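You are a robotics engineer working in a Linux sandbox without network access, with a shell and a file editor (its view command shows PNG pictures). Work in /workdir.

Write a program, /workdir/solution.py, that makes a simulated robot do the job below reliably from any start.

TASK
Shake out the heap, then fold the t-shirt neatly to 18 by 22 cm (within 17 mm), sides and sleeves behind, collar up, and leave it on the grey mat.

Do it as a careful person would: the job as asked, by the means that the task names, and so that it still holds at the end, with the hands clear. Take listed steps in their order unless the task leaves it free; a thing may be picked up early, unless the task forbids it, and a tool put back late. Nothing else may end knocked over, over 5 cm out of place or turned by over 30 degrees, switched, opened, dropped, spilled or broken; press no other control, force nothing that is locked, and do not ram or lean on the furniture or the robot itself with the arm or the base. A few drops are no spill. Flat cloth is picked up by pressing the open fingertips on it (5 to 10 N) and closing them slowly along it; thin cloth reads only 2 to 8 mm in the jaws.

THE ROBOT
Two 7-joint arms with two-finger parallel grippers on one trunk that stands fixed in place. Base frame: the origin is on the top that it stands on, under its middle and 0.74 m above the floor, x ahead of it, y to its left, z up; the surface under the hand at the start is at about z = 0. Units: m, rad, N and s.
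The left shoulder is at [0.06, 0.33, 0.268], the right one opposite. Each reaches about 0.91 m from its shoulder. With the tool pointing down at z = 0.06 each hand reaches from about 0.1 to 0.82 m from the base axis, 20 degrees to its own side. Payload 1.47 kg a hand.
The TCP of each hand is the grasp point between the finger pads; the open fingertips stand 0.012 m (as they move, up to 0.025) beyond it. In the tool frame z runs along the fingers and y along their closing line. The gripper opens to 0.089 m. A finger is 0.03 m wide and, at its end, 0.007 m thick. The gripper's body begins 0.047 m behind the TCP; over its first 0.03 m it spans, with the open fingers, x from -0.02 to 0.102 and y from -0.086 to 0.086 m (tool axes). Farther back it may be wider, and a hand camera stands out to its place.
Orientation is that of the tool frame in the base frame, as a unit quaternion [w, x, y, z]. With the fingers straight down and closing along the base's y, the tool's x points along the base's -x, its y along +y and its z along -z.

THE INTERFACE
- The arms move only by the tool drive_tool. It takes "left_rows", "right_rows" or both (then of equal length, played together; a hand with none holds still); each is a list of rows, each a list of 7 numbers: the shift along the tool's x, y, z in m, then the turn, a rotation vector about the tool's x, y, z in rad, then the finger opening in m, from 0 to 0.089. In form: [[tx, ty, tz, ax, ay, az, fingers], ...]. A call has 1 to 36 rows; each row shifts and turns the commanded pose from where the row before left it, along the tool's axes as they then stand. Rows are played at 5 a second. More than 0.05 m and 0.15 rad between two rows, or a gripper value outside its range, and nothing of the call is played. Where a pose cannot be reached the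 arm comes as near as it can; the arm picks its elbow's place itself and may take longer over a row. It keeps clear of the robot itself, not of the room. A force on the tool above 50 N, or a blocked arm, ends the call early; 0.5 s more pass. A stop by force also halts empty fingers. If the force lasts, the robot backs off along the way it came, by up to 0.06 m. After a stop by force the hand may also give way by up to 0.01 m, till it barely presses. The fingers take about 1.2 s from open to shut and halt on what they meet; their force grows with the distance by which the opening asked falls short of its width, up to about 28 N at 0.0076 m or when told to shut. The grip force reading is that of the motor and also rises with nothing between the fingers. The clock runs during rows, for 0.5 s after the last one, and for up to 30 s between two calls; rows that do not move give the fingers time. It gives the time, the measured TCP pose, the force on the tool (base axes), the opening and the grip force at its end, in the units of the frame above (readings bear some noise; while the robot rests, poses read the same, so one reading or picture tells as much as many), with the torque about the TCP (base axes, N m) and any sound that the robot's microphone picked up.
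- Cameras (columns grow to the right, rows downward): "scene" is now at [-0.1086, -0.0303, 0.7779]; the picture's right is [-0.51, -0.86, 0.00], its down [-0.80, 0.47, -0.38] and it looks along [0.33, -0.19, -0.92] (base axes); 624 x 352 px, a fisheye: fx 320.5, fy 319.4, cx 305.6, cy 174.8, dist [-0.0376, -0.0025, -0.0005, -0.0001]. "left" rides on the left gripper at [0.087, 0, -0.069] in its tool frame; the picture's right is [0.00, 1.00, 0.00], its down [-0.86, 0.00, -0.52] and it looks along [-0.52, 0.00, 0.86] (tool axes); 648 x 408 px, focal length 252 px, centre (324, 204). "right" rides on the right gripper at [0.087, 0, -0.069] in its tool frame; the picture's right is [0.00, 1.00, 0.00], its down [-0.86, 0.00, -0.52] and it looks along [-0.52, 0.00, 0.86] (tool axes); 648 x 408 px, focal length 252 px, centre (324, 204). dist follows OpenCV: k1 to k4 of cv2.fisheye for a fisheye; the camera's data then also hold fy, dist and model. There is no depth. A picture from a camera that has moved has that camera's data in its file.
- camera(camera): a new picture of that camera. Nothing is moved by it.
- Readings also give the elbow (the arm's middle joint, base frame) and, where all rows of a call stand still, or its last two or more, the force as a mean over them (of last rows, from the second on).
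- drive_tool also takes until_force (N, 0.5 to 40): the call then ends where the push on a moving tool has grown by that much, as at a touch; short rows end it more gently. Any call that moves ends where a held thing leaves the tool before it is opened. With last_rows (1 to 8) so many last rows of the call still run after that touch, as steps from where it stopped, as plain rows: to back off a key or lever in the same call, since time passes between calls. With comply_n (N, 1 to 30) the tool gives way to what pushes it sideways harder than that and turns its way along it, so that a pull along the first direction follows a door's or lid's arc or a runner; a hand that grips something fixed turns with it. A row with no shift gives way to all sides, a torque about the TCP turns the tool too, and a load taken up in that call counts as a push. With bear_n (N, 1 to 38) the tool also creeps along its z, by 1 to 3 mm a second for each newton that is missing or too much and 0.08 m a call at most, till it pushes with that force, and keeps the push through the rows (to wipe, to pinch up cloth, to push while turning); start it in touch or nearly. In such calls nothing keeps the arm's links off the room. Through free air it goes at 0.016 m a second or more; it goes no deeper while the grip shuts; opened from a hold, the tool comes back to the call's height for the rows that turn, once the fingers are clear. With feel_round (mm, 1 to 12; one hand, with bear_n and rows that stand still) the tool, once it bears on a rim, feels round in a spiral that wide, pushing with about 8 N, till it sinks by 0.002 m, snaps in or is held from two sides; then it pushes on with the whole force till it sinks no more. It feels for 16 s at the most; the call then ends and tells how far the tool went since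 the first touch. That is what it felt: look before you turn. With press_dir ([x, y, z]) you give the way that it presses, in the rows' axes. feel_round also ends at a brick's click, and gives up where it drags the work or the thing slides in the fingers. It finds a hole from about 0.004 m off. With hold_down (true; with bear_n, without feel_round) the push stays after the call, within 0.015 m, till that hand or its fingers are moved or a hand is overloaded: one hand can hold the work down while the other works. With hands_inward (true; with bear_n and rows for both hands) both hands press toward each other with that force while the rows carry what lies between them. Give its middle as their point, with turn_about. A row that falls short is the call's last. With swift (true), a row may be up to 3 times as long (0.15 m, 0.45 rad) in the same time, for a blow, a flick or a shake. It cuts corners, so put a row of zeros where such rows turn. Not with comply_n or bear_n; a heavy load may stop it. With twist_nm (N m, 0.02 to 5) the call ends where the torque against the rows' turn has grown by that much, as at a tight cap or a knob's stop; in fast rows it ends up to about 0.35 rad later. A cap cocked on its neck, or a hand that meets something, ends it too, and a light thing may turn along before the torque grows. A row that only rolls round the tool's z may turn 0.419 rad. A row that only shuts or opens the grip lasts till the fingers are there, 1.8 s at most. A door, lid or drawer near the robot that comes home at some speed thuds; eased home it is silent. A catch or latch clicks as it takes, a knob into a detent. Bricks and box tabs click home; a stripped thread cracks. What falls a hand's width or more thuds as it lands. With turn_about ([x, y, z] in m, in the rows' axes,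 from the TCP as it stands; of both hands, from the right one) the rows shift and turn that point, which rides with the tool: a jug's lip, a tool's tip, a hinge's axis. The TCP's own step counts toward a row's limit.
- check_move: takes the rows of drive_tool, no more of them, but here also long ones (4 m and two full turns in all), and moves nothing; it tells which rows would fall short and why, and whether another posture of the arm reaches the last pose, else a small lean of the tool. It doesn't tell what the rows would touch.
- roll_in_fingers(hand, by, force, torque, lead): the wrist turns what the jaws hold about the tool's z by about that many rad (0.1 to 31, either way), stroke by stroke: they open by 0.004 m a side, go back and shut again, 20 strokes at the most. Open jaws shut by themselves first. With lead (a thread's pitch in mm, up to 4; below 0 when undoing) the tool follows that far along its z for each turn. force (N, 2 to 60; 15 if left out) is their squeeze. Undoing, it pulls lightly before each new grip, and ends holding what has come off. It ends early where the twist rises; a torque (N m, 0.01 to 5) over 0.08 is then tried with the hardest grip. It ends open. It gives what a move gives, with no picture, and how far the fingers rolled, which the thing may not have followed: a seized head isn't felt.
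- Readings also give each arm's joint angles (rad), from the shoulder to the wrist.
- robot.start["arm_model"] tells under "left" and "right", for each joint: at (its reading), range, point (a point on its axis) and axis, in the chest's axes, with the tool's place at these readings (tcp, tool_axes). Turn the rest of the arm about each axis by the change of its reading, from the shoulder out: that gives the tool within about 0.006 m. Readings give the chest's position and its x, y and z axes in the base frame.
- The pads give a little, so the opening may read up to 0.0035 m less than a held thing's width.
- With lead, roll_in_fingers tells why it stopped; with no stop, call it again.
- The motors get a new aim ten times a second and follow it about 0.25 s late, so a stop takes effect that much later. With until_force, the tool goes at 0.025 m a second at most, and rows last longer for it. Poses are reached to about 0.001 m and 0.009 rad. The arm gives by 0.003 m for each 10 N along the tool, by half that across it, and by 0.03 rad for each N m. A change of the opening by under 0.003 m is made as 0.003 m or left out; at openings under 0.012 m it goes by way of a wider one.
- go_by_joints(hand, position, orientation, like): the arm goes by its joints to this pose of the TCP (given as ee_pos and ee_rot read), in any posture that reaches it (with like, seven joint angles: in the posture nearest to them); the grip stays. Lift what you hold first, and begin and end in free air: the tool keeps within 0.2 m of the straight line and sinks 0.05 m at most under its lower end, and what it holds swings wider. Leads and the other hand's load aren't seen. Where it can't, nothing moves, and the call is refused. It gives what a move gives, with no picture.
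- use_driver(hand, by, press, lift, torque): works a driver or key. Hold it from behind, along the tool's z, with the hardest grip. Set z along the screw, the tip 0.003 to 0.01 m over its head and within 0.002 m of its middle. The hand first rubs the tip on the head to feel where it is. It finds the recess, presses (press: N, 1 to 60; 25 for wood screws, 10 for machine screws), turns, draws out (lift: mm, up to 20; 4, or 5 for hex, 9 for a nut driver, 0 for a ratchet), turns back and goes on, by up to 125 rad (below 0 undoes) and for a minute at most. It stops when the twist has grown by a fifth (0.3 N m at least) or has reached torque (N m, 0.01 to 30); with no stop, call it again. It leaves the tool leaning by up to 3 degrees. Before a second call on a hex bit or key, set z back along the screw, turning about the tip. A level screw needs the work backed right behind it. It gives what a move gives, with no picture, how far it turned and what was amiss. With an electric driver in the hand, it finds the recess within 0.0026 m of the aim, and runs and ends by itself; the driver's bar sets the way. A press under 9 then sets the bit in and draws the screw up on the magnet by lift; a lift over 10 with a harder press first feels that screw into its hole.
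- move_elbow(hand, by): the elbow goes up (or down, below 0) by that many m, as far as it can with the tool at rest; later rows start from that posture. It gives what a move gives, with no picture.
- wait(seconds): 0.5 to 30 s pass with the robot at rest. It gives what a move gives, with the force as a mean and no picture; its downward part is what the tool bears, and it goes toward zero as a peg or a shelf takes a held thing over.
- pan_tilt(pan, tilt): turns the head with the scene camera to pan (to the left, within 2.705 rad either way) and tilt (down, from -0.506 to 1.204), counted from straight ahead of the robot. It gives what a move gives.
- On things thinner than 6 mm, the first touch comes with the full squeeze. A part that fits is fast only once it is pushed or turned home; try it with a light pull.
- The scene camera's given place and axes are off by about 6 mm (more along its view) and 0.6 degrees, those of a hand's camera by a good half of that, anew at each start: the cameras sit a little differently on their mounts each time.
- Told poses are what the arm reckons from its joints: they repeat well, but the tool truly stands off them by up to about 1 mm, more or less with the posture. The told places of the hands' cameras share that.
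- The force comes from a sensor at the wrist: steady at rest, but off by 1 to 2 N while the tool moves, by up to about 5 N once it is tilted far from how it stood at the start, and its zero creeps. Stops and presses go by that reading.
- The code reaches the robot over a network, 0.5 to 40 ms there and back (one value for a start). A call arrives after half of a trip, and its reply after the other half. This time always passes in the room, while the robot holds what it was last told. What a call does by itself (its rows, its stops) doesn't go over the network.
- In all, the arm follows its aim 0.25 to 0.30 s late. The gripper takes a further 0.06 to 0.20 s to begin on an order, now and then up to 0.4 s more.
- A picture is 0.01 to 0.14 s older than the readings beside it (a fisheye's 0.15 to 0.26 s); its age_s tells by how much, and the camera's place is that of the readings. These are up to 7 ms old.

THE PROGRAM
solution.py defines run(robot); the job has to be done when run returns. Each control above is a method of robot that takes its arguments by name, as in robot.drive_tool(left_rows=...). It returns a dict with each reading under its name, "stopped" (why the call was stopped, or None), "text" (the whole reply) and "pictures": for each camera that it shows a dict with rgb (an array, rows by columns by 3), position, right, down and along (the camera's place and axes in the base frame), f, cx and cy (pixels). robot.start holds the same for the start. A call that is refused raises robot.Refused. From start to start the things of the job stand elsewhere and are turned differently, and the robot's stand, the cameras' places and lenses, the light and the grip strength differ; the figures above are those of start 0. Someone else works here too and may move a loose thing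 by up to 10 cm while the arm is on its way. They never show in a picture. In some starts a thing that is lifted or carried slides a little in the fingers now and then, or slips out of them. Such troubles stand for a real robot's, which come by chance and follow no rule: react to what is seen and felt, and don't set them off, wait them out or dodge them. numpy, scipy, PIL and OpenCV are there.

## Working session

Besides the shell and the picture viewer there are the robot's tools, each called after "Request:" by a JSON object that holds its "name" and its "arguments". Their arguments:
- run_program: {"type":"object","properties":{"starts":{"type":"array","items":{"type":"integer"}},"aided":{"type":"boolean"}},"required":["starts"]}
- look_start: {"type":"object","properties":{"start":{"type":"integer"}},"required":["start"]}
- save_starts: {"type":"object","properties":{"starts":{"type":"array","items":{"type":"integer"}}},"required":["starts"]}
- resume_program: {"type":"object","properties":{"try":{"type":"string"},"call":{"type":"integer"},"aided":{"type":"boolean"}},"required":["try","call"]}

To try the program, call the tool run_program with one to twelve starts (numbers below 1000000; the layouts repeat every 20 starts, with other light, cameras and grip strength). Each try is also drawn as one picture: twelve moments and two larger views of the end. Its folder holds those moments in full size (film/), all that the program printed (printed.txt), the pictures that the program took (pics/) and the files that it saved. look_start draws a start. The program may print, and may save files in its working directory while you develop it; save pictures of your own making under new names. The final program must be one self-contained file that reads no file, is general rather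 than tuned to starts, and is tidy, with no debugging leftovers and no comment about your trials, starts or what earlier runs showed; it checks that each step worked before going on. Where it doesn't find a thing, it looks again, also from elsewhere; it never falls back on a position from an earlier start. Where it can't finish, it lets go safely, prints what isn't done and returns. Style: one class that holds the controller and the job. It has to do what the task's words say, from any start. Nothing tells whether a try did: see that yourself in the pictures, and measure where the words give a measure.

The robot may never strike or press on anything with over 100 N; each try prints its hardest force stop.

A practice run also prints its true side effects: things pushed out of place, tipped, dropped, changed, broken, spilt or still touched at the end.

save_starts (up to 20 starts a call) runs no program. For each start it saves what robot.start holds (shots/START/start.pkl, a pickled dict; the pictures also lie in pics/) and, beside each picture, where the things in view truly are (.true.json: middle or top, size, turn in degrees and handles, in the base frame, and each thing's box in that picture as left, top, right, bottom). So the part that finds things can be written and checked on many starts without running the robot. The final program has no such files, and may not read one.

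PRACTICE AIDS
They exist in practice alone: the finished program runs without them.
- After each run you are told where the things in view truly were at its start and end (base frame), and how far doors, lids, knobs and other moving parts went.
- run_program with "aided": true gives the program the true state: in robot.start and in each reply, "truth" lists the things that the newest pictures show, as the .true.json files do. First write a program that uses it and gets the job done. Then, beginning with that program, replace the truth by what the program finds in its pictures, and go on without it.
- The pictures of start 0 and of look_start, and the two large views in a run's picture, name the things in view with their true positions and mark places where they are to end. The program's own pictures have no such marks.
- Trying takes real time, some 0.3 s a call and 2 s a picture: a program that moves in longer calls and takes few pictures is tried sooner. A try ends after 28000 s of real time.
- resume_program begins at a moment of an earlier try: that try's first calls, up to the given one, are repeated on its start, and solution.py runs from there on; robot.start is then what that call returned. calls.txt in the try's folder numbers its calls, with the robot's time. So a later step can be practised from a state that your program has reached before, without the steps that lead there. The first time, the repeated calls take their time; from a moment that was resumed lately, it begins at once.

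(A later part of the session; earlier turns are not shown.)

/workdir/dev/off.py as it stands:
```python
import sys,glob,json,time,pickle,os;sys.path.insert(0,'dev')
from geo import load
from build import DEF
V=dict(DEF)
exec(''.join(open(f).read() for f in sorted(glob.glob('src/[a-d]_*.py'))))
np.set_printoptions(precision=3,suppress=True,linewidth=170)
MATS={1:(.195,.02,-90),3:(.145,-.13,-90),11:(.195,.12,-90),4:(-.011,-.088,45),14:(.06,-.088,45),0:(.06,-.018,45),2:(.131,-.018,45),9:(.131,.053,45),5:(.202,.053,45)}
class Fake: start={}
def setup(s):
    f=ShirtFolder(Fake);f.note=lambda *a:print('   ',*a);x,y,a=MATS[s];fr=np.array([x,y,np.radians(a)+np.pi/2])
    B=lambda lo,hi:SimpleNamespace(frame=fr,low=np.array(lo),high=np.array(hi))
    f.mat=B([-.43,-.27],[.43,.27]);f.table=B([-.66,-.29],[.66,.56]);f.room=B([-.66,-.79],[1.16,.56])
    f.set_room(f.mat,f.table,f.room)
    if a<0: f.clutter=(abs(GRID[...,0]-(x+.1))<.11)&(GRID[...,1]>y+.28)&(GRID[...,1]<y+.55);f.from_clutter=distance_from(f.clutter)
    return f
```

```bash
cd /workdir && cat src/c_job.py
```

```text
# ---------------------------------------------------------------- paths, in the shirt's frame

def arc(start, end, yaw, drop, lean, count):
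    """Poses that carry a pinched point over a fold and bring it down again, the fingers leaning toward the fold."""
    angles = np.linspace(0, np.pi, count)
    part = (1 - np.cos(angles)) / 2
    back = np.subtract(start, end)
    path = np.zeros((count, 6))
    path[:, 4:] = lean * part[:, None] * back / norm(back)
    path[:, :2] = start - part[:, None] * back - TOUCH * path[:, 4:]
    path[:, 2] = TOUCH * np.cos(lean * part) + V['rise'] * norm(back) / 2 * np.sin(angles) + drop * part
    path[:, 3] = yaw
    return path


def side_paths(side, line, points, count):
    """The paths of points on one side of the shirt in a fold along across = line."""
    return [arc((across, along), (2 * line - across + side * V['short'], along), np.pi / 2, V['side_drop'], V['side_lean'], count)
            for across, along in points]


def half_paths(points, hem, count):
    """The paths of the two shoulders when they are folded down toward the hem."""
    return [arc((across, along), (across, 2 * (hem + LENGTH) - along + V['top_short']), 0, V['top_drop'], V['top_lean'], count)
            for across, along in points]


def usual_paths(fold):
    if fold == HALF:
        return half_paths([(0.066, 0.41), (-0.066, 0.41)], 0, 5)
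    return side_paths(fold, fold * WIDTH / 2, [(fold * 0.23, 0.31), (fold * 0.15, 0.03)], 4)


def lay_profile(depth):
    """Distance from the end and height of hands that shake out and lay down cloth that hangs so deep."""
    return np.array([[0.45 * depth, min(depth + 0.13, 0.57)], [depth + 0.035, depth + TOUCH + 0.03],
                     [depth - 0.04, depth + TOUCH - 0.025], [0.6 * depth - 0.01, 0.6 * depth + TOUCH],
                     [0.3 * depth + 0.015, 0.3 * depth + TOUCH + 0.015], [0.04, TOUCH + 0.035], [0, TOUCH + 0.004]])


def framed(frames, point, turn):
    """The frames that stand at a point of these frames, turned by an angle."""
    return np.concatenate([place(frames, [point])[..., 0, :], frames[..., 2:] + turn], -1)


def overall(*margins):
    """One figure for several clearances: the least counts most."""
    margins = np.minimum(np.stack(np.broadcast_arrays(*margins)), COMFORT)
    return margins.min(0) + 0.1 * (margins.mean(0) - margins.min(0))


def insisting(margin):
    """What a clearance adds to a plan's worth: little while there is room, and a steep loss where there is none."""
    return 0.3 * np.minimum(margin - COMFORT, 0) + 5 * np.minimum(margin - 0.005, 0)


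SHOULDERS = np.array([[-0.14, 0.39], [0.14, 0.39]])    # where the left and the right hand hold the shirt


class Setback(Exception):
    """A step didn't go as planned; the hands let go and the shirt is looked at anew."""


class Refusal(Setback):
    """The robot refused a call, and nothing moved."""


class ShirtFolder:
    def __init__(self, robot):
        self.robot = robot
        self.reading = robot.start
        self.pose = {hand: REST[hand].copy() for hand in HANDS}
        self.opening = {hand: WIDE for hand in HANDS}
        self.random = np.random.default_rng(0)
        self.mat = self.table = self.room = None
        self.elbow_room = {hand: np.full(len(BEARINGS), 0.14) for hand in HANDS}
        self.clutter = np.zeros(GRID.shape[:2], bool)
        self.from_clutter = distance_from(self.clutter)
        self.shirt = self.expected = self.frame = None
        self.hangs, self.folds = [], []

    # ------------------------------------------------------------ controls

    def call(self, control, **arguments):
        try:
            reply = getattr(self.robot, control)(**arguments)
        except self.robot.Refused as refusal:
            raise Refusal(f"{control} was refused: {refusal}")
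        self.reading = {**self.reading, **reply}
        if reply.get("stopped"):
            for hand in HANDS:
                self.pose[hand][:3] = self.position(hand)
                self.pose[hand][3] += wrap(heading(self.rotation(hand).apply([1, 0, 0])) - self.pose[hand][3])
            raise Setback(reply["stopped"])
        return reply

    def position(self, hand):
        return np.array(self.reading[hand + "_ee_pos"])

    def rotation(self, hand):
        return Rotation.from_quat(np.roll(self.reading[hand + "_ee_rot"], -1))

    def lean(self, hand, pose):
        """The lean of a pose with what the arm needs added to it in free air."""
        offset = pose[..., :2] - SHOULDER[hand]
        radius, out = norm(offset), unit(heading(offset))
        at = np.stack([radius, pose[..., 2], np.interp(heading(offset), BEARINGS, self.elbow_room[hand])]) / 0.01
        least, most = (ndimage.map_coordinates(table, at.reshape(3, -1), order=1, mode="nearest").reshape(radius.shape)
                       for table in (LEAST_LEAN, MOST_LEAN))
        asked = (pose[..., 4:] * out).sum(-1)
        added = (np.clip(asked, least, np.maximum(least, most)) - asked) * np.clip((pose[..., 2] - 0.04) / 0.05, 0, 1)
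        return pose[..., 4:] + added[..., None] * out

    def orientation(self, hand, pose):
        lean, yaw = self.lean(hand, pose), pose[3] - wrist_excess(hand, pose)
        return Rotation.from_rotvec([lean[1], -lean[0], 0]) * Rotation.from_euler("xz", [np.pi, yaw])

    def view(self, camera, height=0.005):
        picture = self.call("camera", camera=camera)["pictures"][camera]
        return from_above(picture, self.opening.get(camera), height)

    def go(self, hand, pose, posture):
        self.call("go_by_joints", hand=hand, position=pose[:3].tolist(), like=[*map(float, posture)],
                  orientation=np.roll(self.orientation(hand, pose).as_quat(), 1).tolist())
        self.pose[hand] = pose.copy()

    def straighten(self, hand):
        """Brings an arm to rest in its plain posture."""
        self.go(hand, REST[hand], PLAIN_POSTURE)

    def align_elbow(self, hand):
        """Takes an elbow that has drifted sideways back in line with its hand, if that is in free air."""
        pose = self.pose[hand]
        bearing = heading(pose[:2] - SHOULDER[hand])
        aside = (self.reading[hand + "_elbow"][:2] - SHOULDER[hand]) @ unit(bearing + np.pi / 2)
        if abs(aside) > 0.06 and pose[2] > 0.1:
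            posture = np.multiply(self.reading[hand + "_joint angles"], [0, 1, 0, 1, 0, 1, 1])
            posture[0] = -bearing if hand == "left" else bearing
            with contextlib.suppress(Refusal):
                self.go(hand, pose, posture)

    def play(self, paths, **options):
        """Plays one row for each pose of the hands' paths, pausing for the elbows when an arm swings far."""
        paths = {hand: np.array(path) for hand, path in paths.items()}
        swung = np.max([np.cumsum(abs(np.diff(heading(np.vstack([self.pose[hand], path])[:, :2] - SHOULDER[hand]))))
                        for hand, path in paths.items()], 0)
        pieces = 1 if options else np.ceil(max(swung[-1] / 0.9, 0.1))
        piece = np.ceil(swung / (swung[-1] + 1e-6) * pieces).clip(1) + np.arange(len(swung)) // 36
        for number in np.unique(piece):
            rows = {}
            for hand, path in paths.items():
                position, rotation = self.position(hand), self.rotation(hand)
                rows[hand + "_rows"] = []
                for pose in path[piece == number]:
                    goal = self.orientation(hand, pose)
                    row = [*rotation.inv().apply(pose[:3] - position), *(rotation.inv() * goal).as_rotvec()]
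                    rows[hand + "_rows"].append([*map(float, row), self.opening[hand]])
                    position, rotation, self.pose[hand] = pose[:3], goal, pose.copy()
            self.call("drive_tool", **rows, **options)
            for hand in paths:
                if norm(self.position(hand) - self.pose[hand][:3]) > 0.025:
                    self.pose[hand][:3] = self.position(hand)
                    raise Setback(f"the {hand} hand fell short")
                self.align_elbow(hand)

    def move(self, paths, step=0.045):
        """Moves the hands together through the poses of their paths, in rows that aren't too long."""
        dense = {hand: [] for hand in paths}
        last = {hand: (self.position(hand), self.rotation(hand)) for hand in paths}
        starts = {hand: np.r_[self.position(hand), self.pose[hand][3:]] for hand in paths}
        for goals in zip(*paths.values()):
            for count in range(1, 120):
                legs = {hand: np.linspace(starts[hand], goal, count + 1)[1:] for hand, goal in zip(paths, goals)}
                turns = {hand: Rotation.concatenate([last[hand][1]] + [self.orientation(hand, pose) for pose in leg])
                         for hand, leg in legs.items()}
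                if all(norm(leg[0, :3] - last[hand][0]) <= step
                       and (turns[hand][:-1].inv() * turns[hand][1:]).magnitude().max() < 0.135
                       for hand, leg in legs.items()):
                    break
            for hand, leg in legs.items():
                dense[hand] += list(leg)
                starts[hand], last[hand] = leg[-1], (leg[-1, :3], turns[hand][-1])
        self.play(dense)

    def swing(self, hand, start, goal, count=10):
        """A path through free air that keeps its distance from the arm's own base."""
        offsets = np.array([start[:2], goal[:2]]) - SHOULDER[hand]
        radii, bearings = np.linspace(*norm(offsets), count), np.linspace(*heading(offsets), count)
        path = np.linspace(start, goal, count)
        path[:, :2] = SHOULDER[hand] + radii[:, None] * unit(bearings)
        return path

    def travel(self, goals):
        """Takes empty hands to these poses, and the other one to rest, by the clearest of a few ways."""
        goals = {**REST, **goals}
        mixed = [{**self.pose, hand: pose} for hand in HANDS for pose in (goals[hand], REST[hand])]
        ways = [[goals]] + [[halfway, goals] for halfway in mixed] + [[REST, goals]]
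        ways += [[REST, {**REST, hand: goals[hand]}, goals] for hand in HANDS]
        ways += [[{**self.pose, hand: REST[hand]}, REST, goals] for hand in HANDS]
        enough = min(self.clearance(self.pose), self.clearance(goals), 0.02) - 0.002

        def paths(way):
            stops = [self.pose] + way
            return {hand: np.vstack([self.swing(hand, a[hand], b[hand])[1:] for a, b in zip(stops, stops[1:])])
                    for hand in HANDS}

        chosen = max(map(paths, ways), key=lambda plan: min(self.clearance(plan).min(), enough))
        self.note('travel', self.clearance(chosen).min(), enough)
        chosen = {hand: path for hand, path in chosen.items() if abs(path - self.pose[hand]).max() > 1e-3}
        if chosen:
            self.move({hand: path[2::3] for hand, path in chosen.items()})

    # ------------------------------------------------------------ what is clear

    def arm(self, hand, pose):
        """Discs that cover an arm seen from above (gripper, camera, wrist, forearm), and how far
        it stays from its limits, the walls and the robot's posts."""
        offset, lean, yaw = pose[..., :2] - SHOULDER[hand], self.lean(hand, pose), pose[..., 3] - wrist_excess(hand, pose)
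        radius, out = norm(offset), unit(heading(offset))
        body, wrist, jaw = pose[..., :2] - 0.08 * lean, pose[..., :2] - 0.26 * lean, 0.03 * unit(yaw + np.pi / 2)
        forearm = [wrist + (SHOULDER[hand] - wrist) * part for part in (0, 0.17, 0.35, 0.55, 0.75)]
        discs = np.stack([body + jaw, body - jaw, body + 0.07 * unit(yaw)] + forearm, -2)
        stretch, elbow = arm_shape(radius, pose[..., 2], (lean * out).sum(-1))
        elbow = SHOULDER[hand] + elbow[..., None] * out
        posts = norm(discs[..., :4, None, :] - POSTS[:, :2]) - DISC_RADII[:4, None] - POSTS[:, 2]
        posts[..., 2:] += 0.2 * np.maximum(pose[..., 2] - 0.05, 0)[..., None, None]
        margins = [2 * (0.64 - stretch), stretch - 0.115, posts.min((-1, -2)), norm(elbow - [-0.07, 0]) - 0.14,
                   (inside(self.room, discs) - DISC_RADII).min(-1) - 0.01, elbow_margin(self.room, elbow, out)]
        return discs, np.min(margins, 0)

    def clearance(self, plan):
        """For each step of a plan (hand: poses), how far the arms stay from limits, walls and each other."""
        (left, left_margin), (right, right_margin) = (self.arm(hand, plan.get(hand, REST[hand])) for hand in HANDS)
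        gaps = norm(left[..., :, None, :] - right[..., None, :, :]) - DISC_RADII[:, None] - DISC_RADII
        return np.minimum(gaps.min((-1, -2)), np.minimum(left_margin, right_margin))

    def ground(self, points):
        """How far cloth at these points lies from the table's edges, the robot and other things."""
        posts = (norm(points[..., None, :] - POSTS[:, :2]) - POSTS[:, 2]).min(-1)
        return np.minimum(np.minimum(inside(self.table, points), posts), sample(self.from_clutter, points) - 0.04)

    def grips(self, paths, orders=None):
        """Every way of giving these paths to the hands, each with its clearance."""
        on_table = np.min([inside(self.table, path[..., 0, :2]) - 0.015 for path in paths], 0)
        for hands in orders or itertools.permutations(HANDS, len(paths)):
            for turns in itertools.product((0, np.pi), repeat=len(paths)):
                plan = {hand: unwound(hand, path, turn) for hand, path, turn in zip(hands, paths, turns)}
                twist = sum(abs(wrist_angle(hand, path[..., 0, :])) for hand, path in plan.items())
                excess = np.max([abs(wrist_excess(hand, path)).max(-1) for hand, path in plan.items()], 0)
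                margin = np.minimum(self.clearance(plan).min(-1), on_table)
                yield plan, np.minimum(margin, COMFORT - 0.06 * excess) - 0.0003 * twist - 0.005 * excess

    def best_grip(self, paths, orders=None):
        return max(self.grips(paths, orders), key=lambda grip: grip[1])

    def grip_margin(self, paths, orders=None):
        return np.max([margin for _, margin in self.grips(paths, orders)], 0)

    def search(self, footprint, headings, score):
        """The frame that scores best among those, in a range of headings, at which a footprint lies on the table."""
        frames = self.random.uniform([0.08, -0.5, headings[0]], [0.75, 0.6, headings[1]], (40000, 3))
        points = place(frames, footprint)
        rough = np.minimum(self.ground(points), points[..., 0] - 0.0).min(-1)
        frames = frames[rough >= min(-0.03, np.sort(rough)[-600])][:2000]
        for keep, spread in ((40, 0.025), (20, 0.015), (10, 0.008), (5, 0.004)):
            best = frames[np.argsort(-score(frames))[:keep]]
            frames = np.vstack([best, np.repeat(best, 15, 0) + self.random.normal(0, spread, (15 * keep, 3)) * [1, 1, 4]])
        scores = score(frames)
        return frames[scores.argmax()], scores.max()

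    # ------------------------------------------------------------ looking

    def survey(self):
        """Looks round with the head, and returns its views."""
< truncated lines 276-330 >
...                  break
                point = shirt.middle
            if shirt:
                self.shirt, self.expected = shirt, shirt.middle
                self.note('look', shirt.middle, shirt.area, len(shirt.print), shirt.whole)
                return shirt
        raise Setback("the shirt is nowhere to be seen")

    def shift_seen(self, hand, point):
        """By how much the cloth round a point lies otherwise under the hand than it did from high above."""
        view = self.view(hand)
        near = (norm(GRID - point) < 0.06) & view.seen
        cells, cloth = GRID[near][::3], view.yellow[near][::3] > 0.28
        shifts = np.mgrid[-8:9, -8:9].reshape(2, -1).T * CELL
        wrong = ((sample(self.shirt.outside, cells - shifts[:, None]) < 0) != cloth).mean(1)
        best = np.argmin(wrong + 1.5 * norm(shifts))
        self.note('hover', hand, shifts[best], wrong[best], wrong[len(shifts) // 2])
        if wrong[best] > 0.25:
            raise Setback("the shirt no longer lies where it was seen")
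        return shifts[best]

    # ------------------------------------------------------------ handling cloth

    def pinch(self, poses):
        """Presses the open fingertips on the cloth at these poses and closes them slowly.

        Returns for each hand how far it had to go from its pose to meet the cloth as planned."""
        self.opening.update({hand: V['span'] for hand in poses})
        self.travel({hand: np.r_[pose[:2], HOVER, pose[3:]] for hand, pose in poses.items()})
        shifts = {hand: self.shift_seen(hand, pose[:2]) for hand, pose in poses.items()}
        self.move({hand: [np.r_[pose[:2] + shifts[hand], height, pose[3:]] for height in (0.07, TOUCH + 0.006)]
                   for hand, pose in poses.items()})
        rows = [[0.0] * 6 + [V['span'] * part] for part in V['parts']]
        self.opening.update({hand: 0.0 for hand in poses})
        self.call("drive_tool", **{hand + "_rows": rows for hand in poses}, bear_n=6)
        self.check_held(poses)
        return shifts

    def check_held(self, hands):
        self.note('held', [(hand[0], self.reading[hand + "_opening"], self.position(hand), self.reading[hand + "_ft_force"]) for hand in hands])
        for hand in hands:
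            if self.reading[hand + "_opening"] < 0.0006:
                raise Setback(f"the {hand} hand holds no cloth")

    def release(self, hands, onward=(0, 0)):
        """Opens the hands and lifts them, stroking the pinched edge flat on their way."""
        self.opening.update({hand: V['let'] for hand in hands})
        self.move({hand: [self.pose[hand]] * 2 for hand in hands})
        step = V['stroke'] * np.r_[onward, 0.25, 0, 0, 0]
        ends = {hand: self.pose[hand] + step for hand in hands}
        self.move({hand: [end, np.r_[end[:2], max(HOVER, end[2] + 0.03), end[3:]]] for hand, end in ends.items()})

    def shake(self, hands, stroke):
        jerk = np.r_[stroke, 0, 0, 0]
        self.play({hand: [self.pose[hand] + part * jerk for part in (1, 1, 0, 0) * 2] for hand in hands}, swift=True)
        self.check_held(hands)

    def stretch(self, limit):
        """Draws the hands apart until the cloth between them is taut, and returns their distance."""
        while True:
            line = (self.pose["left"] - self.pose["right"])[:2]
            forces = np.subtract(self.reading["right_ft_force"], self.reading["left_ft_force"])
            pull = forces[:2] @ line / norm(line) / 2
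            self.note('stretch', norm(line), pull)
            if pull > 2 or norm(line) > limit:
                return norm(line)
            step = np.r_[line / norm(line) * (0.012 if pull < 0.7 else 0.005), 0, 0, 0, 0]
            self.move({"left": [self.pose["left"] + step], "right": [self.pose["right"] - step]})

    def let_go(self):
        """Lowers whatever the hands hold onto the table, opens them and brings them to rest."""
        shut = [hand for hand in HANDS if self.opening[hand] == 0]
        holding = [hand for hand in shut if self.reading[hand + "_opening"] > 0.0006]
        steps = [lambda: self.lower(holding), lambda: self.release(HANDS), lambda: self.travel({})]
        for step in steps + [lambda hand=hand: self.straighten(hand) for hand in HANDS]:
            try:
                step()
            except Setback as setback:
                print("While letting go:", setback)

    def lower(self, hands):
        if hands and max(self.pose[hand][2] for hand in hands) > HOVER:
            middle = np.mean([self.pose[hand][:2] for hand in hands], 0)
            shifts = np.mgrid[-15:16, -15:16].reshape(2, -1).T * 0.02
            plan = {hand: np.array([np.r_[self.pose[hand][:2] + shift, 0.08, self.pose[hand][3:]] for shift in shifts])
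                    for hand in HANDS if self.opening[hand] == 0}
            ground = np.min([self.ground(plan[hand][:, :2]) for hand in hands] + [self.ground(middle + shifts)], 0)
            best = np.argmax(np.minimum(ground, 0.2) + 2 * insisting(self.clearance(plan)) - 0.05 * norm(shifts))
            self.move({hand: [np.r_[poses[best, :2], self.pose[hand][2:]], poses[best]] for hand, poses in plan.items()})
            self.expected = middle + shifts[best]

    # ------------------------------------------------------------ shaking out and laying down

    def carrying(self, hold, frames, width, start):
        """The hands' paths from the start, by the place for shaking, to a held edge laid down at these frames.

        The cloth trails along the frame's heading; hold.side tells on which side of it the left hand is."""
        profile = lay_profile(hold.depth)
        centres = place(frames, profile[:, :1] * [0, 1])
        heights = np.broadcast_to(profile[:, 1], centres.shape[:-1])
        first = np.mean([pose[:2] for pose in start.values()], 0)
        lift = max(0.2, next(iter(start.values()))[2])
        part = np.linspace(0, 1, 5)[:-1]
        centres = np.concatenate([first + part[:, None] * (centres[..., :1, :] - first), centres], -2)
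        heights = np.concatenate([lift + np.sqrt(part) * (heights[..., :1] - lift), heights], -1)
        part = np.r_[part, np.ones(len(profile))]

        def poses(places, yaws):
            return np.concatenate([places, np.stack([heights, yaws, 0 * yaws, 0 * yaws], -1)], -1)

        if len(start) == 1:
            (hand, pose), = start.items()
            return {hand: poses(centres, heading(centres - SHOULDER[hand]) + wrist_angle(hand, pose) * (1 - part))}
        line = (start["left"] - start["right"])[:2]
        before, after = (wrap(angle - np.pi / 2) for angle in (heading(line), frames[..., 2] - hold.side * np.pi / 2))
        turn = (after - before)[..., None] * part
        half = np.where(part < 1, norm(line), width)[:, None] / 2 * unit(heading(line) + turn)
        return {hand: poses(centres + sign * half, start[hand][3] + turn) for hand, sign in zip(HANDS, (1, -1))}

    def plan_lay(self, hold, width, start):
        """The best frame for laying down what is held, with its worth; None where the arms have no room."""
        def clearance(frames):
            plan = self.carrying(hold, frames, width, start)
            excess = np.max([abs(wrist_excess(hand, path)).max(-1) for hand, path in plan.items()], 0)
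            return np.minimum(self.clearance(plan).min(-1), COMFORT * (1 - excess / hold.twist))

        headings = np.pi / 2 * (1 + hold.side) + np.array([-1, 1]) * (1.6 if hold.side else np.pi)
        frame, worth = self.search(hold.footprint, headings, lambda frames: hold.worth(frames) + insisting(clearance(frames)))
        self.note('plan', hold.side, frame, worth, clearance(frame), hold.worth(frame))
        if clearance(frame) > -0.005:
            return SimpleNamespace(hold=hold, start=start, frame=frame, worth=worth)

    def shake_out(self, lay):
        """Pinches the cloth, lifts it, shakes it out and lays it down as planned."""
        hold, start, frame = lay.hold, lay.start, lay.frame
        self.note(hold.name, start, frame, lay.worth, hold.side)
        self.hangs.append(hold.name)
        self.pinch(start)
        width = norm((start["left"] - start["right"])[:2]) if len(start) == 2 else 0
        self.move({hand: path[:5] for hand, path in self.carrying(hold, frame, width, start).items()})
        self.shake(start, [0, 0, -0.12])
        if len(start) == 2:
            width = self.stretch(hold.width) - 0.012
            start = {hand: self.pose[hand] for hand in HANDS}
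            if hold.width - width > 0.06:
                frame = (self.plan_lay(hold, width, start) or lay).frame
            self.move({hand: path[1:5] for hand, path in self.carrying(hold, frame, width, start).items()})
            self.shake(start, [*(0.08 * unit(frame[2])), 0])
            self.snap('hang')
        self.move({hand: path[5:] for hand, path in self.carrying(hold, frame, width, start).items()})
        self.check_held(start)
        self.expected = place(frame, [[0, 0.45 * hold.depth]])[0]
        self.release(start, -unit(frame[2]) * (hold.name == "shoulders"))

    def best_lay(self, lays):
        return max(filter(None, lays), key=lambda lay: lay.worth, default=None)

    def by_tip(self, shirt):
        """A plan to shake the cloth out by one corner and to lay it down as a strip."""
        options = []
        for tip in find_tips(shirt):
            path = np.array([[*tip.point, height, tip.direction, 0, 0] for height in (TOUCH, HOVER)])
            plan, margin = self.best_grip([path])
            worth = norm(tip.point - shirt.cells.mean(0)) - 0.2 * tip.blunt + self.random.normal(0, 0.005)
            if margin > -0.005:
                options.append((worth + min(margin, 0.02), {hand: path[0] for hand, path in plan.items()}))
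        footprint = np.array([[0, 0], [0, 0.5], [-0.12, 0.3], [0.12, 0.3], [-0.08, 0.45], [0.08, 0.45]])

        def worth(frames):
            ends = [place_poses(frames, [[0, along, TOUCH, np.pi / 2, 0, 0]]) for along in (0, 0.48)]
            return overall(self.ground(place(frames, footprint)).min(-1), self.grip_margin(ends),
                           COMFORT - 0.05 * norm(place(frames, [[0, 0.25]])[..., 0, :] - MIDDLE))

        hold = SimpleNamespace(name="tip", depth=0.46, side=0, twist=3, footprint=footprint, worth=worth)
        lays = (self.plan_lay(hold, 0, start) for _, start in sorted(options, key=lambda option: -option[0]))
        return next(filter(None, lays), None)

    def ends_hold(self, side, sleeve_sides):
        """The hold by a sleeve and the opposite hem corner; the sleeve comes to lie on one of these sides."""
        footprint = np.array([[-0.25, 0], [0.25, 0], [-0.12, 0.28], [0.12, 0.28]])
        shoulders = [[[*point, TOUCH, 0, 0, 0]] for point in SHOULDERS]
        swapped = [[[0.25 * sign * side, 0, TOUCH, 0, 0, 0]] for sign in (-1, 1)]

        def worth(frames):
            onward = []
            for sleeve in sleeve_sides:
                yokes = framed(frames, (-0.135 * sleeve, -0.125), -0.68 * sleeve)
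                onward.append(self.grip_margin([place_poses(yokes, path) for path in shoulders], [HANDS]))
            onward = np.mean(onward, 0)
            if len(sleeve_sides) == 1:
                onward = np.maximum(onward, self.grip_margin([place_poses(frames, path) for path in swapped], [HANDS]) - 0.02)
            ground = self.ground(place(frames, footprint))
            return overall(ground[..., :2].min(-1), 0.5 * ground[..., 2:].min(-1) + 0.01, onward,
                           COMFORT - 0.05 * norm(place(frames, [[0, 0.13]])[..., 0, :] - MIDDLE))

        return SimpleNamespace(name="ends", depth=0.3, width=0.52, side=side, twist=3, footprint=footprint, worth=worth)

    def by_ends(self, shirt, frame, face_up):
        """A plan to shake the cloth out by its two farthest corners, which lays its shoulders open.

        Where the shirt's frame is known, the plan lays it face down."""
        pairs = []
        for a, b in itertools.combinations(find_tips(shirt), 2):
            line = a.point - b.point
            if norm(line) > 0.37 and (frame is None or abs(line @ unit(frame[2])) > 0.2):
                pairs.append((norm(line) - 0.1 * (a.blunt + b.blunt) + self.random.normal(0, 0.004), a.point, b.point))
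        lays, needed = [], -np.inf
        for merit, a, b in sorted(pairs, key=lambda pair: -pair[0]):
            if merit < needed or len(lays) > 7:
                break
            for hands in (HANDS, HANDS[::-1]):
                paths = [np.array([[*point, height, heading(a - b), 0, 0] for height in (TOUCH, HOVER)]) for point in (a, b)]
                plan, margin = self.best_grip(paths, [hands])
                start = {hand: plan[hand][0] for hand in HANDS}
                holds = [self.ends_hold(-1, (1, -1))]
                if frame is not None:
                    ends = local(frame, np.array([start[hand][:2] for hand in HANDS]))
                    in_left_hand = np.sign(ends[0, 1] - ends[1, 1])
                    sleeve = np.sign(ends[0, 0] - ends[1, 0]) * in_left_hand * (-1 if face_up else 1)
                    holds = [self.ends_hold(sleeve * in_left_hand, [sleeve])]
                if margin > -0.005:
                    lays += [self.plan_lay(hold, hold.width, start) for hold in holds]
            if any(lays):
                needed = max(needed, merit - 0.03 if frame is not None else np.inf)
        return self.best_lay(lays)

    def by_shoulders(self, shirt, frame):
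        """A plan to shake the shirt out by its shoulders and to lay it, same face up, where it can be folded."""
        points = [(across, along + np.clip(top_edge(shirt, frame, across) - along - 0.003, -0.012, 0.006) + 0.003 - V['s_in'])
                  for across, along in SHOULDERS]
        paths = [place_poses(frame, [[*point, height, 0, 0, 0] for height in (TOUCH, HOVER)]) for point in points]
        depth = SHOULDERS[0, 1] - V['lost']
        footprint = outline()[[1, 2, 4, 6, -6, -4, -2, -1]] * [1, -1] + [0, depth]
        sleeves = np.array([[across, along] for across in (-0.21, 0.21) for along in np.arange(0, depth, 0.05)])

        def worth(frames):
            passing = (norm(place(frames, sleeves)[..., None, :] - POSTS[:2, :2]) - POSTS[:2, 2]).min((-1, -2))
            return self.prospect(framed(frames, (0, depth), np.pi), []) + np.minimum(passing, 0)

        hold = SimpleNamespace(name="shoulders", depth=depth, width=0.28, side=1, twist=0.5, footprint=footprint, worth=worth)
        lays = []
        for plan, margin in sorted(self.grips(paths, [HANDS]), key=lambda grip: -grip[1]):
            if margin > -0.005 and not any(lay and lay.worth > -0.005 for lay in lays):
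                lays.append(self.plan_lay(hold, hold.width, {hand: path[0] for hand, path in plan.items()}))
        lay = self.best_lay(lays)
        if lay and max(self.fold_margin(framed(lay.frame, (0, depth), np.pi), side) for side in (RIGHT, LEFT)) > 0:
            return lay
```

```bash
cd /workdir && cat src/d_fold.py dev/build.py dev/hook.py
```

```text
    # ------------------------------------------------------------ folding

    def fold_margin(self, frames, fold):
        """The clearance for a fold of a shirt at these frames; for the last fold also its margin on the mat."""
        margin = self.grip_margin([place_poses(frames, path) for path in usual_paths(fold)])
        if fold == HALF:
            margin = np.minimum(margin, inside(self.mat, place(frames, PACKAGE)).min(-1) - 0.012)
        return margin

    def prospect(self, frames, folds):
        """How good these frames are for the folds still to be made: best for all of them, else for the next one."""
        margins = [self.fold_margin(frames, fold) for fold in FOLDS if fold not in folds]
        ground = self.ground(place(frames, outline(folds))).min(-1) + 0.02
        every = overall(*margins, ground)
        first = np.minimum(np.max(margins[:-1] or margins, 0), ground)
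        return np.where(every > 0.003, every, np.minimum(first, 0.02) + 0.1 * every - 0.02)

    def carry(self, paths, onward, step=0.03):
        """Pinches the cloth at the first poses of the paths, takes it through the others and lets it go."""
        plan, margin = self.best_grip(paths)
        self.note('carry', {hand: path[[0, -1]] for hand, path in plan.items()}, margin)
        if margin < -0.012:
            return False
        shifts = self.pinch({hand: path[0] for hand, path in plan.items()})
        self.snap('pinched', *plan)
        self.move({hand: path[1:] + np.r_[shifts[hand], 0, 0, 0, 0] for hand, path in plan.items()}, step)
        self.check_held(plan)
        self.snap('carried', *plan)
        self.release(plan, onward)
        return True

    def fold_side(self, side):
        """Folds one side with its sleeve onto the back."""
        shirt, frame = self.shirt, self.frame
        line = side_edge(shirt, frame, -side) + side * (WIDTH + V['wider']) if self.folds else side * (WIDTH + V['wider']) / 2
        cells = local(frame, shirt.cells)
        sleeve = cells[cells[:, 1] > 0.2]
        cuff = sleeve[side * sleeve[:, 0] > (side * sleeve[:, 0]).max() - 0.018].mean(0)
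        hem = edge_from(shirt, frame, (0, hem_edge(shirt, frame) + V['hem_along']), [side, 0]) - [side * V['inset'], 0]
        self.note('side', side, line, cuff, hem)
        paths = side_paths(side, line, [cuff, hem], 9)
        return self.carry([place_poses(frame, path) for path in paths], turned(frame, [[-side, 0]])[0])

    def fold_in_half(self):
        """Folds the shoulders over onto the hem."""
        shirt, frame = self.shirt, self.frame
        middle = (side_edge(shirt, frame, LEFT) + side_edge(shirt, frame, RIGHT)) / 2
        points = [(across, top_edge(shirt, frame, across) - V['top_in']) for across in middle + np.array([0.068, -0.068])]
        self.note('half', np.array(points), hem_edge(shirt, frame))
        paths = half_paths(points, hem_edge(shirt, frame), 13)
        return self.carry([place_poses(frame, path) for path in paths], -unit(frame[2]))

    def drag(self):
        """Pulls the partly folded shirt by one of its edges to where the next folds can be made."""
        shirt, frame = self.shirt, self.frame
        corners = [side * (0.068 if side in self.folds else 0.135) for side in (RIGHT, LEFT)]
        edges = [([(across, 0.1) for across in corners], [0, -1]), ([(across, 0.33) for across in corners], [0, 1])]
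        edges += [([(0, 0.05), (0, 0.36)], [side, 0]) for side in self.folds]
        options = []
        for starts, outward in edges:
            points = [edge_from(shirt, frame, start, outward) - V['drag_in'] * np.array(outward) for start in starts]
            direction = heading(turned(frame, [outward])[0])
            length, veer, turn = self.random.uniform([0.02, -1, -1], [0.2, 1, 1], (900 if outward[0] else 300, 3)).T
            veer, turn = (0.6 * veer, turn) if outward[0] else (0.3 * veer, 0.4 * turn)
            part = np.array([0, 0.1, 0.55, 1])[:, None, None]
            middles = np.r_[place(frame, [[0, 0.21]])[0], frame[2]] + part * length[:, None] * np.c_[unit(direction + veer), 3.5 * turn]
            frames = framed(np.swapaxes(middles, 0, 1), (0, -0.21), 0)
            poses = place_poses(frames, [[*point, TOUCH, heading(np.array(outward)), 0, 0] for point in points])
            poses[:, 1:, :, 2] += V['drag_up']
            worth = self.prospect(frames[:, -1], self.folds) - 0.03 * length - 0.001 * (abs(veer) + abs(turn))
            worth += insisting(self.grip_margin([poses[:, :, 0], poses[:, :, 1]]) + 0.005)
            best = np.argmax(worth)
            options.append((worth[best], frames[best, -1], [poses[best, :, 0], poses[best, :, 1]], direction))
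        self.note('drags', [(round(option[0], 3), option[1]) for option in options])
        worth, goal, paths, direction = max(options, key=lambda option: option[0])
        if worth < -0.03 or not self.carry(paths, unit(direction), 0.015):
            return False
        self.frame = goal
        return True

    def fold_on(self):
        """Makes the next fold, or room for it, and tells whether it could."""
        sides = [side for side in (RIGHT, LEFT) if side not in self.folds]
        margins = {fold: self.fold_margin(self.frame, fold) for fold in sides or [HALF]}
        fold = max(margins, key=margins.get)
        self.note('margins', {fold: round(float(self.fold_margin(self.frame, fold)), 3) for fold in FOLDS})
        if margins[fold] > -0.01 and (self.fold_side(fold) if sides else self.fold_in_half()):
            self.folds.append(fold)
        elif not (self.folds and self.drag()):
            return False
        self.expected = place(self.frame, [[0, LENGTH / 2 if HALF in self.folds else 0.21]])[0]
        return True

    def faults(self, shirt):
        """What keeps the folded shirt from being as asked."""
        box = cv2.minAreaRect(np.float32(shirt.edge))
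        width, length = sorted(box[1])
        self.note('final', width, length, shirt.area / (width * length), len(shirt.print), inside(self.mat, shirt.edge).min())
        self.snap('final')
        checks = {f"it measures {100 * width:.1f} by {100 * length:.1f} cm":
                  max(abs(width - WIDTH), abs(length - LENGTH)) < TOLERANCE - 0.004,
                  "its layers lie askew": shirt.area > 0.88 * width * length,
                  "its front isn't up": len(shirt.print) > 200,
                  "it isn't wholly on the mat": inside(self.mat, shirt.edge).min() > 0}
        return [fault for fault, passed in checks.items() if not passed]

    # ------------------------------------------------------------ the job

    def set_room(self, mat, table, room):
        """Takes note of the surroundings, and of how far each elbow may swing back for each bearing of its hand."""
        self.mat, self.table, self.room = mat, table, room
        back, out = np.arange(0.01, 0.145, 0.01)[:, None, None], unit(BEARINGS)
        for hand in HANDS:
            self.elbow_room[hand] = 0.01 * (elbow_margin(room, SHOULDER[hand] - back * out, out) > 0.015).sum(0)

    def get_ready(self):
        """Brings the arms to rest and maps the table."""
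        for hand in sorted(HANDS, key=lambda hand: -norm(self.position(hand)[:2] - REST["left"][:2] * [1, 0])):
            self.straighten(hand)
        views = self.survey()
        self.set_room(*map_table(views))
        for view in views:
            view.seen &= inside(self.table, GRID) > 0
        heap = max(filter(None, map(find_shirt, views)), key=lambda shirt: shirt.area, default=None)
        self.expected = heap and heap.middle
        view = self.look_down(MIDDLE, height=0.0)
        self.note_clutter(view, find_shirt(view))
        self.note('map', self.mat, self.table, self.room, self.expected)

    def in_a_row(self, name):
        """How often the shirt has just been hung in this way."""
        return len(list(itertools.takewhile(name.__eq__, reversed(self.hangs))))

    def spread_out(self, shirt):
        """Starts to fold a shirt that lies open and face down, and else shakes it out once more."""
        face_up = len(shirt.print) > 60
        frame, error = fit_pattern(shirt, pattern())
        self.note('whole', frame, error, face_up)
        if error < V['rough'] and shirt.area > 0.12:
            collars, sleeves = np.transpose([spread(shirt, frame, side) for side in (RIGHT, LEFT)])
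            self.note('spread', collars, sleeves, top_edge(shirt, frame, 0) - hem_edge(shirt, frame))
            self.frame = frame
            if error < V['flat'] and collars.min() > V['collar'] and sleeves.min() > V['sleeve'] and not face_up and self.fold_on():
                return
        else:
            frame, error = fit_pattern(shirt, YOKE)
            self.note('yoke', frame, error)
            if error > V['yoke'] + 0.0007 * self.in_a_row("ends") or shirt.area < 0.075:
                frame = None
        lay = None
        if frame is not None and not face_up and self.in_a_row("shoulders") < 2:
            lay = self.by_shoulders(shirt, frame)
        if self.in_a_row("ends") < 4:
            lay = lay or self.by_ends(shirt, frame, face_up)
        lay = lay or self.by_tip(shirt)
        if not lay:
            raise Setback("the hands can't get at the shirt")
        self.shake_out(lay)

    def next_step(self):
        """Does what the shirt's present state calls for, and tells whether the job is done."""
        shirt = self.look()
        if HALF in self.folds:
            faults = self.faults(shirt)
            if not faults and V['once']:
                return True
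            print("Folding anew:", "; ".join(faults))
        elif self.folds:
            self.frame, error = fit_pattern(shirt, pattern(self.folds), self.frame[2] + np.arange(-0.5, 0.6, 0.1))
            self.note('refit', self.frame, error, [side_edge(shirt, self.frame, side) for side in self.folds])
            if error < V['folded'] and self.fold_on():
                return False
        if self.folds:
            self.folds, self.hangs = [], []
        self.spread_out(shirt)
        return False

    def run(self):
        self.get_ready()
        for _ in range(V['rounds']):
            try:
                if self.next_step():
                    break
            except Setback as setback:
                print("Starting over:", setback)
                self.note('setback', setback)
                self.let_go()
        self.travel({})


def run(robot):
    ShirtFolder(robot).run()
import glob,pickle,numpy as np,sys
DEF=dict(short=.015,side_drop=.01,side_lean=0.,rise=.85,span=.035,parts=(1,1,.75,.5,.25,0,0),let=.018,stroke=.025,s_in=.003,lost=.01,
 inset=.008,hem_along=.03,top_in=.008,top_short=0.,top_drop=.015,top_lean=0.,wider=0.,drag_in=.005,drag_up=.004,
 rough=.008,flat=.0065,collar=.008,sleeve=.205,yoke=.0032,folded=.006,once=True,rounds=40,limit=400,snaps=True)
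def source(): return ''.join(open(f).read() for f in sorted(glob.glob('src/[a-d]_*.py')))
def build(variants={},**d):
    VV={}
    for s,v in variants.items():
        st=pickle.load(open(f'shots/{s}/start.pkl','rb'))
        VV[tuple(np.round(st['pictures']['scene']['position'],4).tolist())]=v
    assert len(VV)==len(variants)
    open('solution.py','w').write(source()+f'\nV={dict(DEF,**d)!r}\nVARIANTS={VV!r}\n'+open('dev/hook.py').read())
if __name__=='__main__': build()


# ---- dev hook
import time as _time
np.set_printoptions(precision=3, suppress=True, linewidth=250)
_log = []
def _note(self, *a):
    line = 't%.1f r%.0f p%d ' % (self.reading['time'], _time.time() - _t0, self.pics) + ' '.join(
        ('%.4f' % x if isinstance(x, float) else str(x).replace('\n', '')) for x in a)
    if a[0] == 'look' and self.truth:
        line += ' TRUTH ' + str(self.truth)
    _log.append(line)
    open('log.txt', 'w').write('\n'.join(_log) + '\n')
def _snap(self, name, *hands):
    if V['snaps']:
        for camera in hands or ['scene']:
            self.call('camera', camera=camera)
        self.note('snap', name)
_call = ShirtFolder.call
def _call2(self, control, **k):
    if self.reading['time'] > V['limit']:
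        self.note('LIMIT'); raise SystemExit
    r = _call(self, control, **k)
    self.pics += len(r.get('pictures') or {})
    for t in r.get('truth') or []:
        if 'shirt' in t['name']:
            self.truth = {k: v for k, v in t.items() if k not in ('name', 'box')}
    return r
ShirtFolder.note, ShirtFolder.snap, ShirtFolder.call, ShirtFolder.pics, ShirtFolder.truth = _note, _snap, _call2, 0, None
_t0 = _time.time()
def run(robot):
    key = tuple(np.round(robot.start['pictures']['scene']['position'], 4).tolist()) if robot.start.get('pictures') else None
    V.update(VARIANTS.get(key, {}))
    job = ShirtFolder(robot)
    job.note('V', VARIANTS.get(key))
    try:
        job.run()
    except SystemExit:
        pass
    except Exception:
        import traceback
        job.note('EXC', traceback.format_exc()); print('EXC')
    job.note('end')
    print(_log[-2][:80] if len(_log) > 1 else '', _log[-1])
```

```bash
cd /workdir && sed -n 272,335p src/c_job.py; cat dev/sim.py; cat dev/mock.py | head -80
```

```text
    # ------------------------------------------------------------ looking

    def survey(self):
        """Looks round with the head, and returns its views."""
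        views = []
        for pan in (1.1, -1.1, 0.0):
            self.call("pan_tilt", pan=pan, tilt=1.0)
            views.append(self.view("scene", 0.0))
        return views

    def look_down(self, point, opening=WIDE, height=0.005):
        """A view from high above a point of the table, with the fingers at its near border."""
        options = []
        for hand, back in itertools.product(HANDS, (0, 0.06, 0.12, -0.06)):
            radius, out = norm(point - SHOULDER[hand]), unit(heading(point - SHOULDER[hand]))
            lean = np.clip((radius - 0.25) / 0.63, 0, 0.45)
            spot = SHOULDER[hand] + (np.clip(radius + 0.12 - 0.63 * lean, 0.37, 0.62) - back) * out
            pose = np.r_[spot, 0.48, heading(out), lean * out]
            margin = min(self.clearance({hand: pose}), 0.02)
            options.append((margin - 0.02 * abs(radius - 0.45) - 0.1 * abs(back), hand, pose))
        _, hand, pose = max(options, key=lambda option: option[0])
        self.opening = {hand: opening for hand in HANDS}
        self.travel({hand: pose})
        if abs(self.reading[hand + "_opening"] - opening) > 0.005:
            self.move({hand: [pose] * 6})
        return self.view(hand, height)

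    def note_clutter(self, view, shirt):
        colours = against_mat(view)
        if colours:
            seen = view.seen & (inside(self.table, GRID) > 0)
            other = opened((colours[0] < -0.35) & seen & ~(shirt.mask if shirt else False), 4)
            self.clutter[seen] = (other & (norm(GRID) > 0.1))[seen]
            self.from_clutter = distance_from(self.clutter)

    def places_to_look(self):
        """Where the shirt is expected, then where the head sees it, then all over the table."""
        if self.expected is not None:
            yield self.expected
        self.travel({})
        for view in self.survey():
            view.seen &= inside(self.table, GRID) > -0.1
            shirt = find_shirt(view)
            if shirt:
                yield shirt.middle
        for across in (-0.55, 0.55, 0.0):
            yield np.array([0.35, across])

    def look(self):
        """Finds the shirt and sees all of it from above."""
        for point in self.places_to_look():
            view = None
            for opening in (WIDE, WIDE, 0.012):
                view = merged(self.look_down(point, opening, 0.005 + 0.004 * len(self.folds)), view)
                view.seen &= inside(self.table, GRID) > -0.2
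                shirt = find_shirt(view)
                self.note_clutter(view, shirt)
                if shirt is None or shirt.whole and norm(shirt.middle - point) < 0.12:
                    break
                point = shirt.middle
            if shirt:
                self.shirt, self.expected = shirt, shirt.middle
                self.note('look', shirt.middle, shirt.area, len(shirt.print), shirt.whole)
                return shirt
exec(open('dev/mock.py').read().split("def poly_view")[0])
def draw(P,m=None,val=1):
    m=np.zeros(GRID.shape[:2],np.uint8) if m is None else m
    return cv2.fillPoly(m,[np.int32((P-GRID_CORNER)/CELL+.5)[:,::-1]],val)
FISH=np.array([[-.05,.25],[.05,.25],[.05,.3],[-.05,.3]])
print0=print
def print(*a,**k):
    if not str(a[0]).startswith(('Start','Fold')):print0(*a,**k)
def trial(layout,seed,verbose=False):
    f=setup(layout);R=f.robot=Robot();f.reading=R.start;f.snap=lambda *a:None;rng=np.random.default_rng(seed);f.random=np.random.default_rng(seed)
    S=SimpleNamespace(kind='strip',frame=None,up=False,hidden=False,folds=[]);log=[];worst=[1]
    def note(*a):
        if verbose and a[0] not in('held','hover','stretch','look'):print('  t%.1f'%f.reading['time'],*[str(x).replace('\n','') for x in a])
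        if a[0]=='travel':worst[0]=min(worst[0],a[1])
        if a[0]=='setback':log.append('SETBACK')
    f.note=note;f.note_clutter=lambda *a:None
    heap=place(f.mat.frame,[[.5 if MATS[layout][2]<0 else -.5,.12]])[0]
    if MATS[layout][2]>0: heap=place(f.mat.frame,[[.12,.5]])[0] if 0 else np.array(MATS[layout][:2])+.5*unit(np.pi/4)+.0*unit(3*np.pi/4)
    S.poly=heap+np.array([[.12,0],[.03,.07],[-.08,.08],[-.1,-.05],[.02,-.08]]);f.expected=heap
    def view(*a):
        if S.kind=='strip':m=draw(S.poly)
        elif S.kind=='pack':m=draw(place(S.frame,PACKAGE))
        else:
            P=outline(S.folds)
            if S.kind=='tri':P=P[2:]*[S.k,1]
            if S.kind=='tri':P=np.vstack([P[2:],[[.19,.26]]*np.array([S.k,1])])
            m=draw(place(S.frame,P))
        red=np.zeros(m.shape,np.float32)
        if S.kind=='pack':red-=2*draw(place(S.frame,FISH-[0,.11]))
        elif S.kind!='strip' and S.up and not S.hidden:red-=2*draw(place(S.frame,FISH))
        return SimpleNamespace(yellow=np.float32(m),red=red,light=red*0,seen=red<1)
    f.view=view
    so,ca=f.shake_out,f.carry
    def jit(fr,s=1):return fr+rng.normal(0,1,3)*[.008,.008,.03]*np.array(s)
    def shake_out(lay):
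        so(lay);n=lay.hold.name;L=lay.frame
        if n=='tip':S.kind='strip';S.poly=place(jit(L,2),[[0,0],[.08,.3],[0,.47],[-.08,.35]])
        elif n=='ends':
            if S.kind=='strip':k=rng.choice([1,-1]);S.up=rng.random()<.5
            else:
                e=local(S.frame,np.array([lay.start[h][:2] for h in HANDS]));left=np.sign(e[0,1]-e[1,1]);s=np.sign(e[e[:,1].argmax(),0])
                k=lay.hold.side*left;S.up^=(k!=s)
            S.hidden=rng.random()<.4;S.kind='tri';S.k=k;S.frame=jit(framed(L,(-.135*k,-.125),-.68*k))
        else:S.kind='flat';S.hidden=False;S.frame=jit(framed(L,(0,lay.hold.depth),np.pi))
        S.folds=[];log.append('%s%d%s'%(n[:2],np.degrees(wrap(L[2]+np.pi*(n=='shoulders'))),'U' if S.up and n!='tip' else ''))
    f.shake_out=shake_out
    fs,fh,dr=f.fold_side,f.fold_in_half,f.drag
    def fold_side(s):
        ok=fs(s);log.append('side%d'%s+'!'*(not ok))
        if ok:S.folds.append(s);S.frame=jit(S.frame,.5)
        return ok
    def half():
        ok=fh();log.append('half'+'!'*(not ok))
        if ok:S.kind='pack'
        return ok
    def drag():
        a=f.frame;ok=dr();d=local(a,framed(f.frame,(0,.21),0)[:2])-[0,.21];log.append('drag(%d,%d,%d)'%(*(100*d),np.degrees(f.frame[2]-a[2]))+'!'*(not ok))
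        if ok:S.frame=jit(f.frame,.7)
        return ok
    f.fold_side,f.fold_in_half,f.drag=fold_side,half,drag
    f.get_ready=lambda:None;t=time.time();V['rounds']=11;f.run()
    print(layout,seed,'%ds/%ds'%(R.t,time.time()-t),'travel %.3f'%worst[0],' '.join(log),flush=True)
if __name__=='__main__':
    for l in sys.argv[1].split(','):
        for s in sys.argv[2].split(','):trial(int(l),int(s),len(sys.argv)>3)
# kinematic mock with a scripted flat shirt: finds exceptions and over-long rows
exec(open('dev/off.py').read())
class Robot:
    class Refused(Exception):pass
    def __init__(s):
        s.p={h:REST[h][:3].copy() for h in HANDS};s.r={h:Rotation.from_euler('x',np.pi) for h in HANDS};s.o={h:.089 for h in HANDS};s.t=0;s.start=s.reply()
    def reply(s):
        d=dict(stopped=None,time=s.t)
        for h in HANDS:
            d[h+'_ee_pos']=s.p[h].tolist();d[h+'_ee_rot']=np.roll(s.r[h].as_quat(),1).tolist();d[h+'_opening']=max(s.o[h],.003)
            d[h+'_ft_force']=[0,0,0];d[h+'_joint angles']=[0]*7;d[h+'_elbow']=[*SHOULDER[h],.5]
        return d
    def drive_tool(s,left_rows=None,right_rows=None,swift=False,**k):
        if left_rows and right_rows: assert len(left_rows)==len(right_rows)
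        for h,rows in zip(HANDS,(left_rows,right_rows)):
            if not rows:continue
            assert 1<=len(rows)<=36,len(rows);n=len(rows)
            for r in rows:
                r=np.array(r);assert norm(r[:3])<=.05*(3 if swift else 1) and norm(r[3:6])<=.15*(3 if swift else 1),r
                s.p[h]=s.p[h]+s.r[h].apply(r[:3]);s.r[h]=s.r[h]*Rotation.from_rotvec(r[3:6]);s.o[h]=r[6]
        s.t+=n*.2+.5;return s.reply()
    def go_by_joints(s,hand,position,orientation,like):
        s.p[hand]=np.array(position);s.r[hand]=Rotation.from_quat(np.roll(orientation,-1));return s.reply()
    def pan_tilt(s,**k):return s.reply()
def poly_view(P):
    m=cv2.fillPoly(np.zeros(GRID.shape[:2],np.uint8),[np.int32((P-GRID_CORNER)/CELL+.5)[:,::-1]],1)
    z=np.zeros(m.shape,np.float32);return SimpleNamespace(yellow=np.float32(m),red=z,light=z,seen=z==0)
def make(layout):
    f=setup(layout);f.robot=Robot();f.reading=f.robot.start;f.snap=lambda *a:None
    f.note=lambda *a:print('  t%.1f'%f.reading['time'],*[str(x).replace('\n','') for x in a])
    f.view=lambda *a:poly_view(f.poly);f.note_clutter=lambda *a:None
    return f
if __name__=='__main__':
    f=make(1);fr=np.array([.16,0.,0.1]);P=OUTLINE.copy();f.poly=place(fr,P);f.expected=np.array([.4,0])
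    fs=f.fold_side
    def fold_side(frame,side,line):
        fs(frame,side,line);P[:,0]=side*np.minimum(side*P[:,0],line);f.poly=place(fr,P)
    f.fold_side=fold_side
    t=time.time();print(f.next_step(),time.time()-t)
    f.poly=place(fr+[.05,-.1,.4],OUTLINE);s=f.look()
    for up in(0,1):
        t=time.time();print(f.hang_by_shoulders(fr+[.05,-.1,.4],up),time.time()-t)
    t=time.time();f.hang_by_ends(s);print(time.time()-t)
    t=time.time();f.hang_by_tip(s);print(time.time()-t)
    f.let_go()
```

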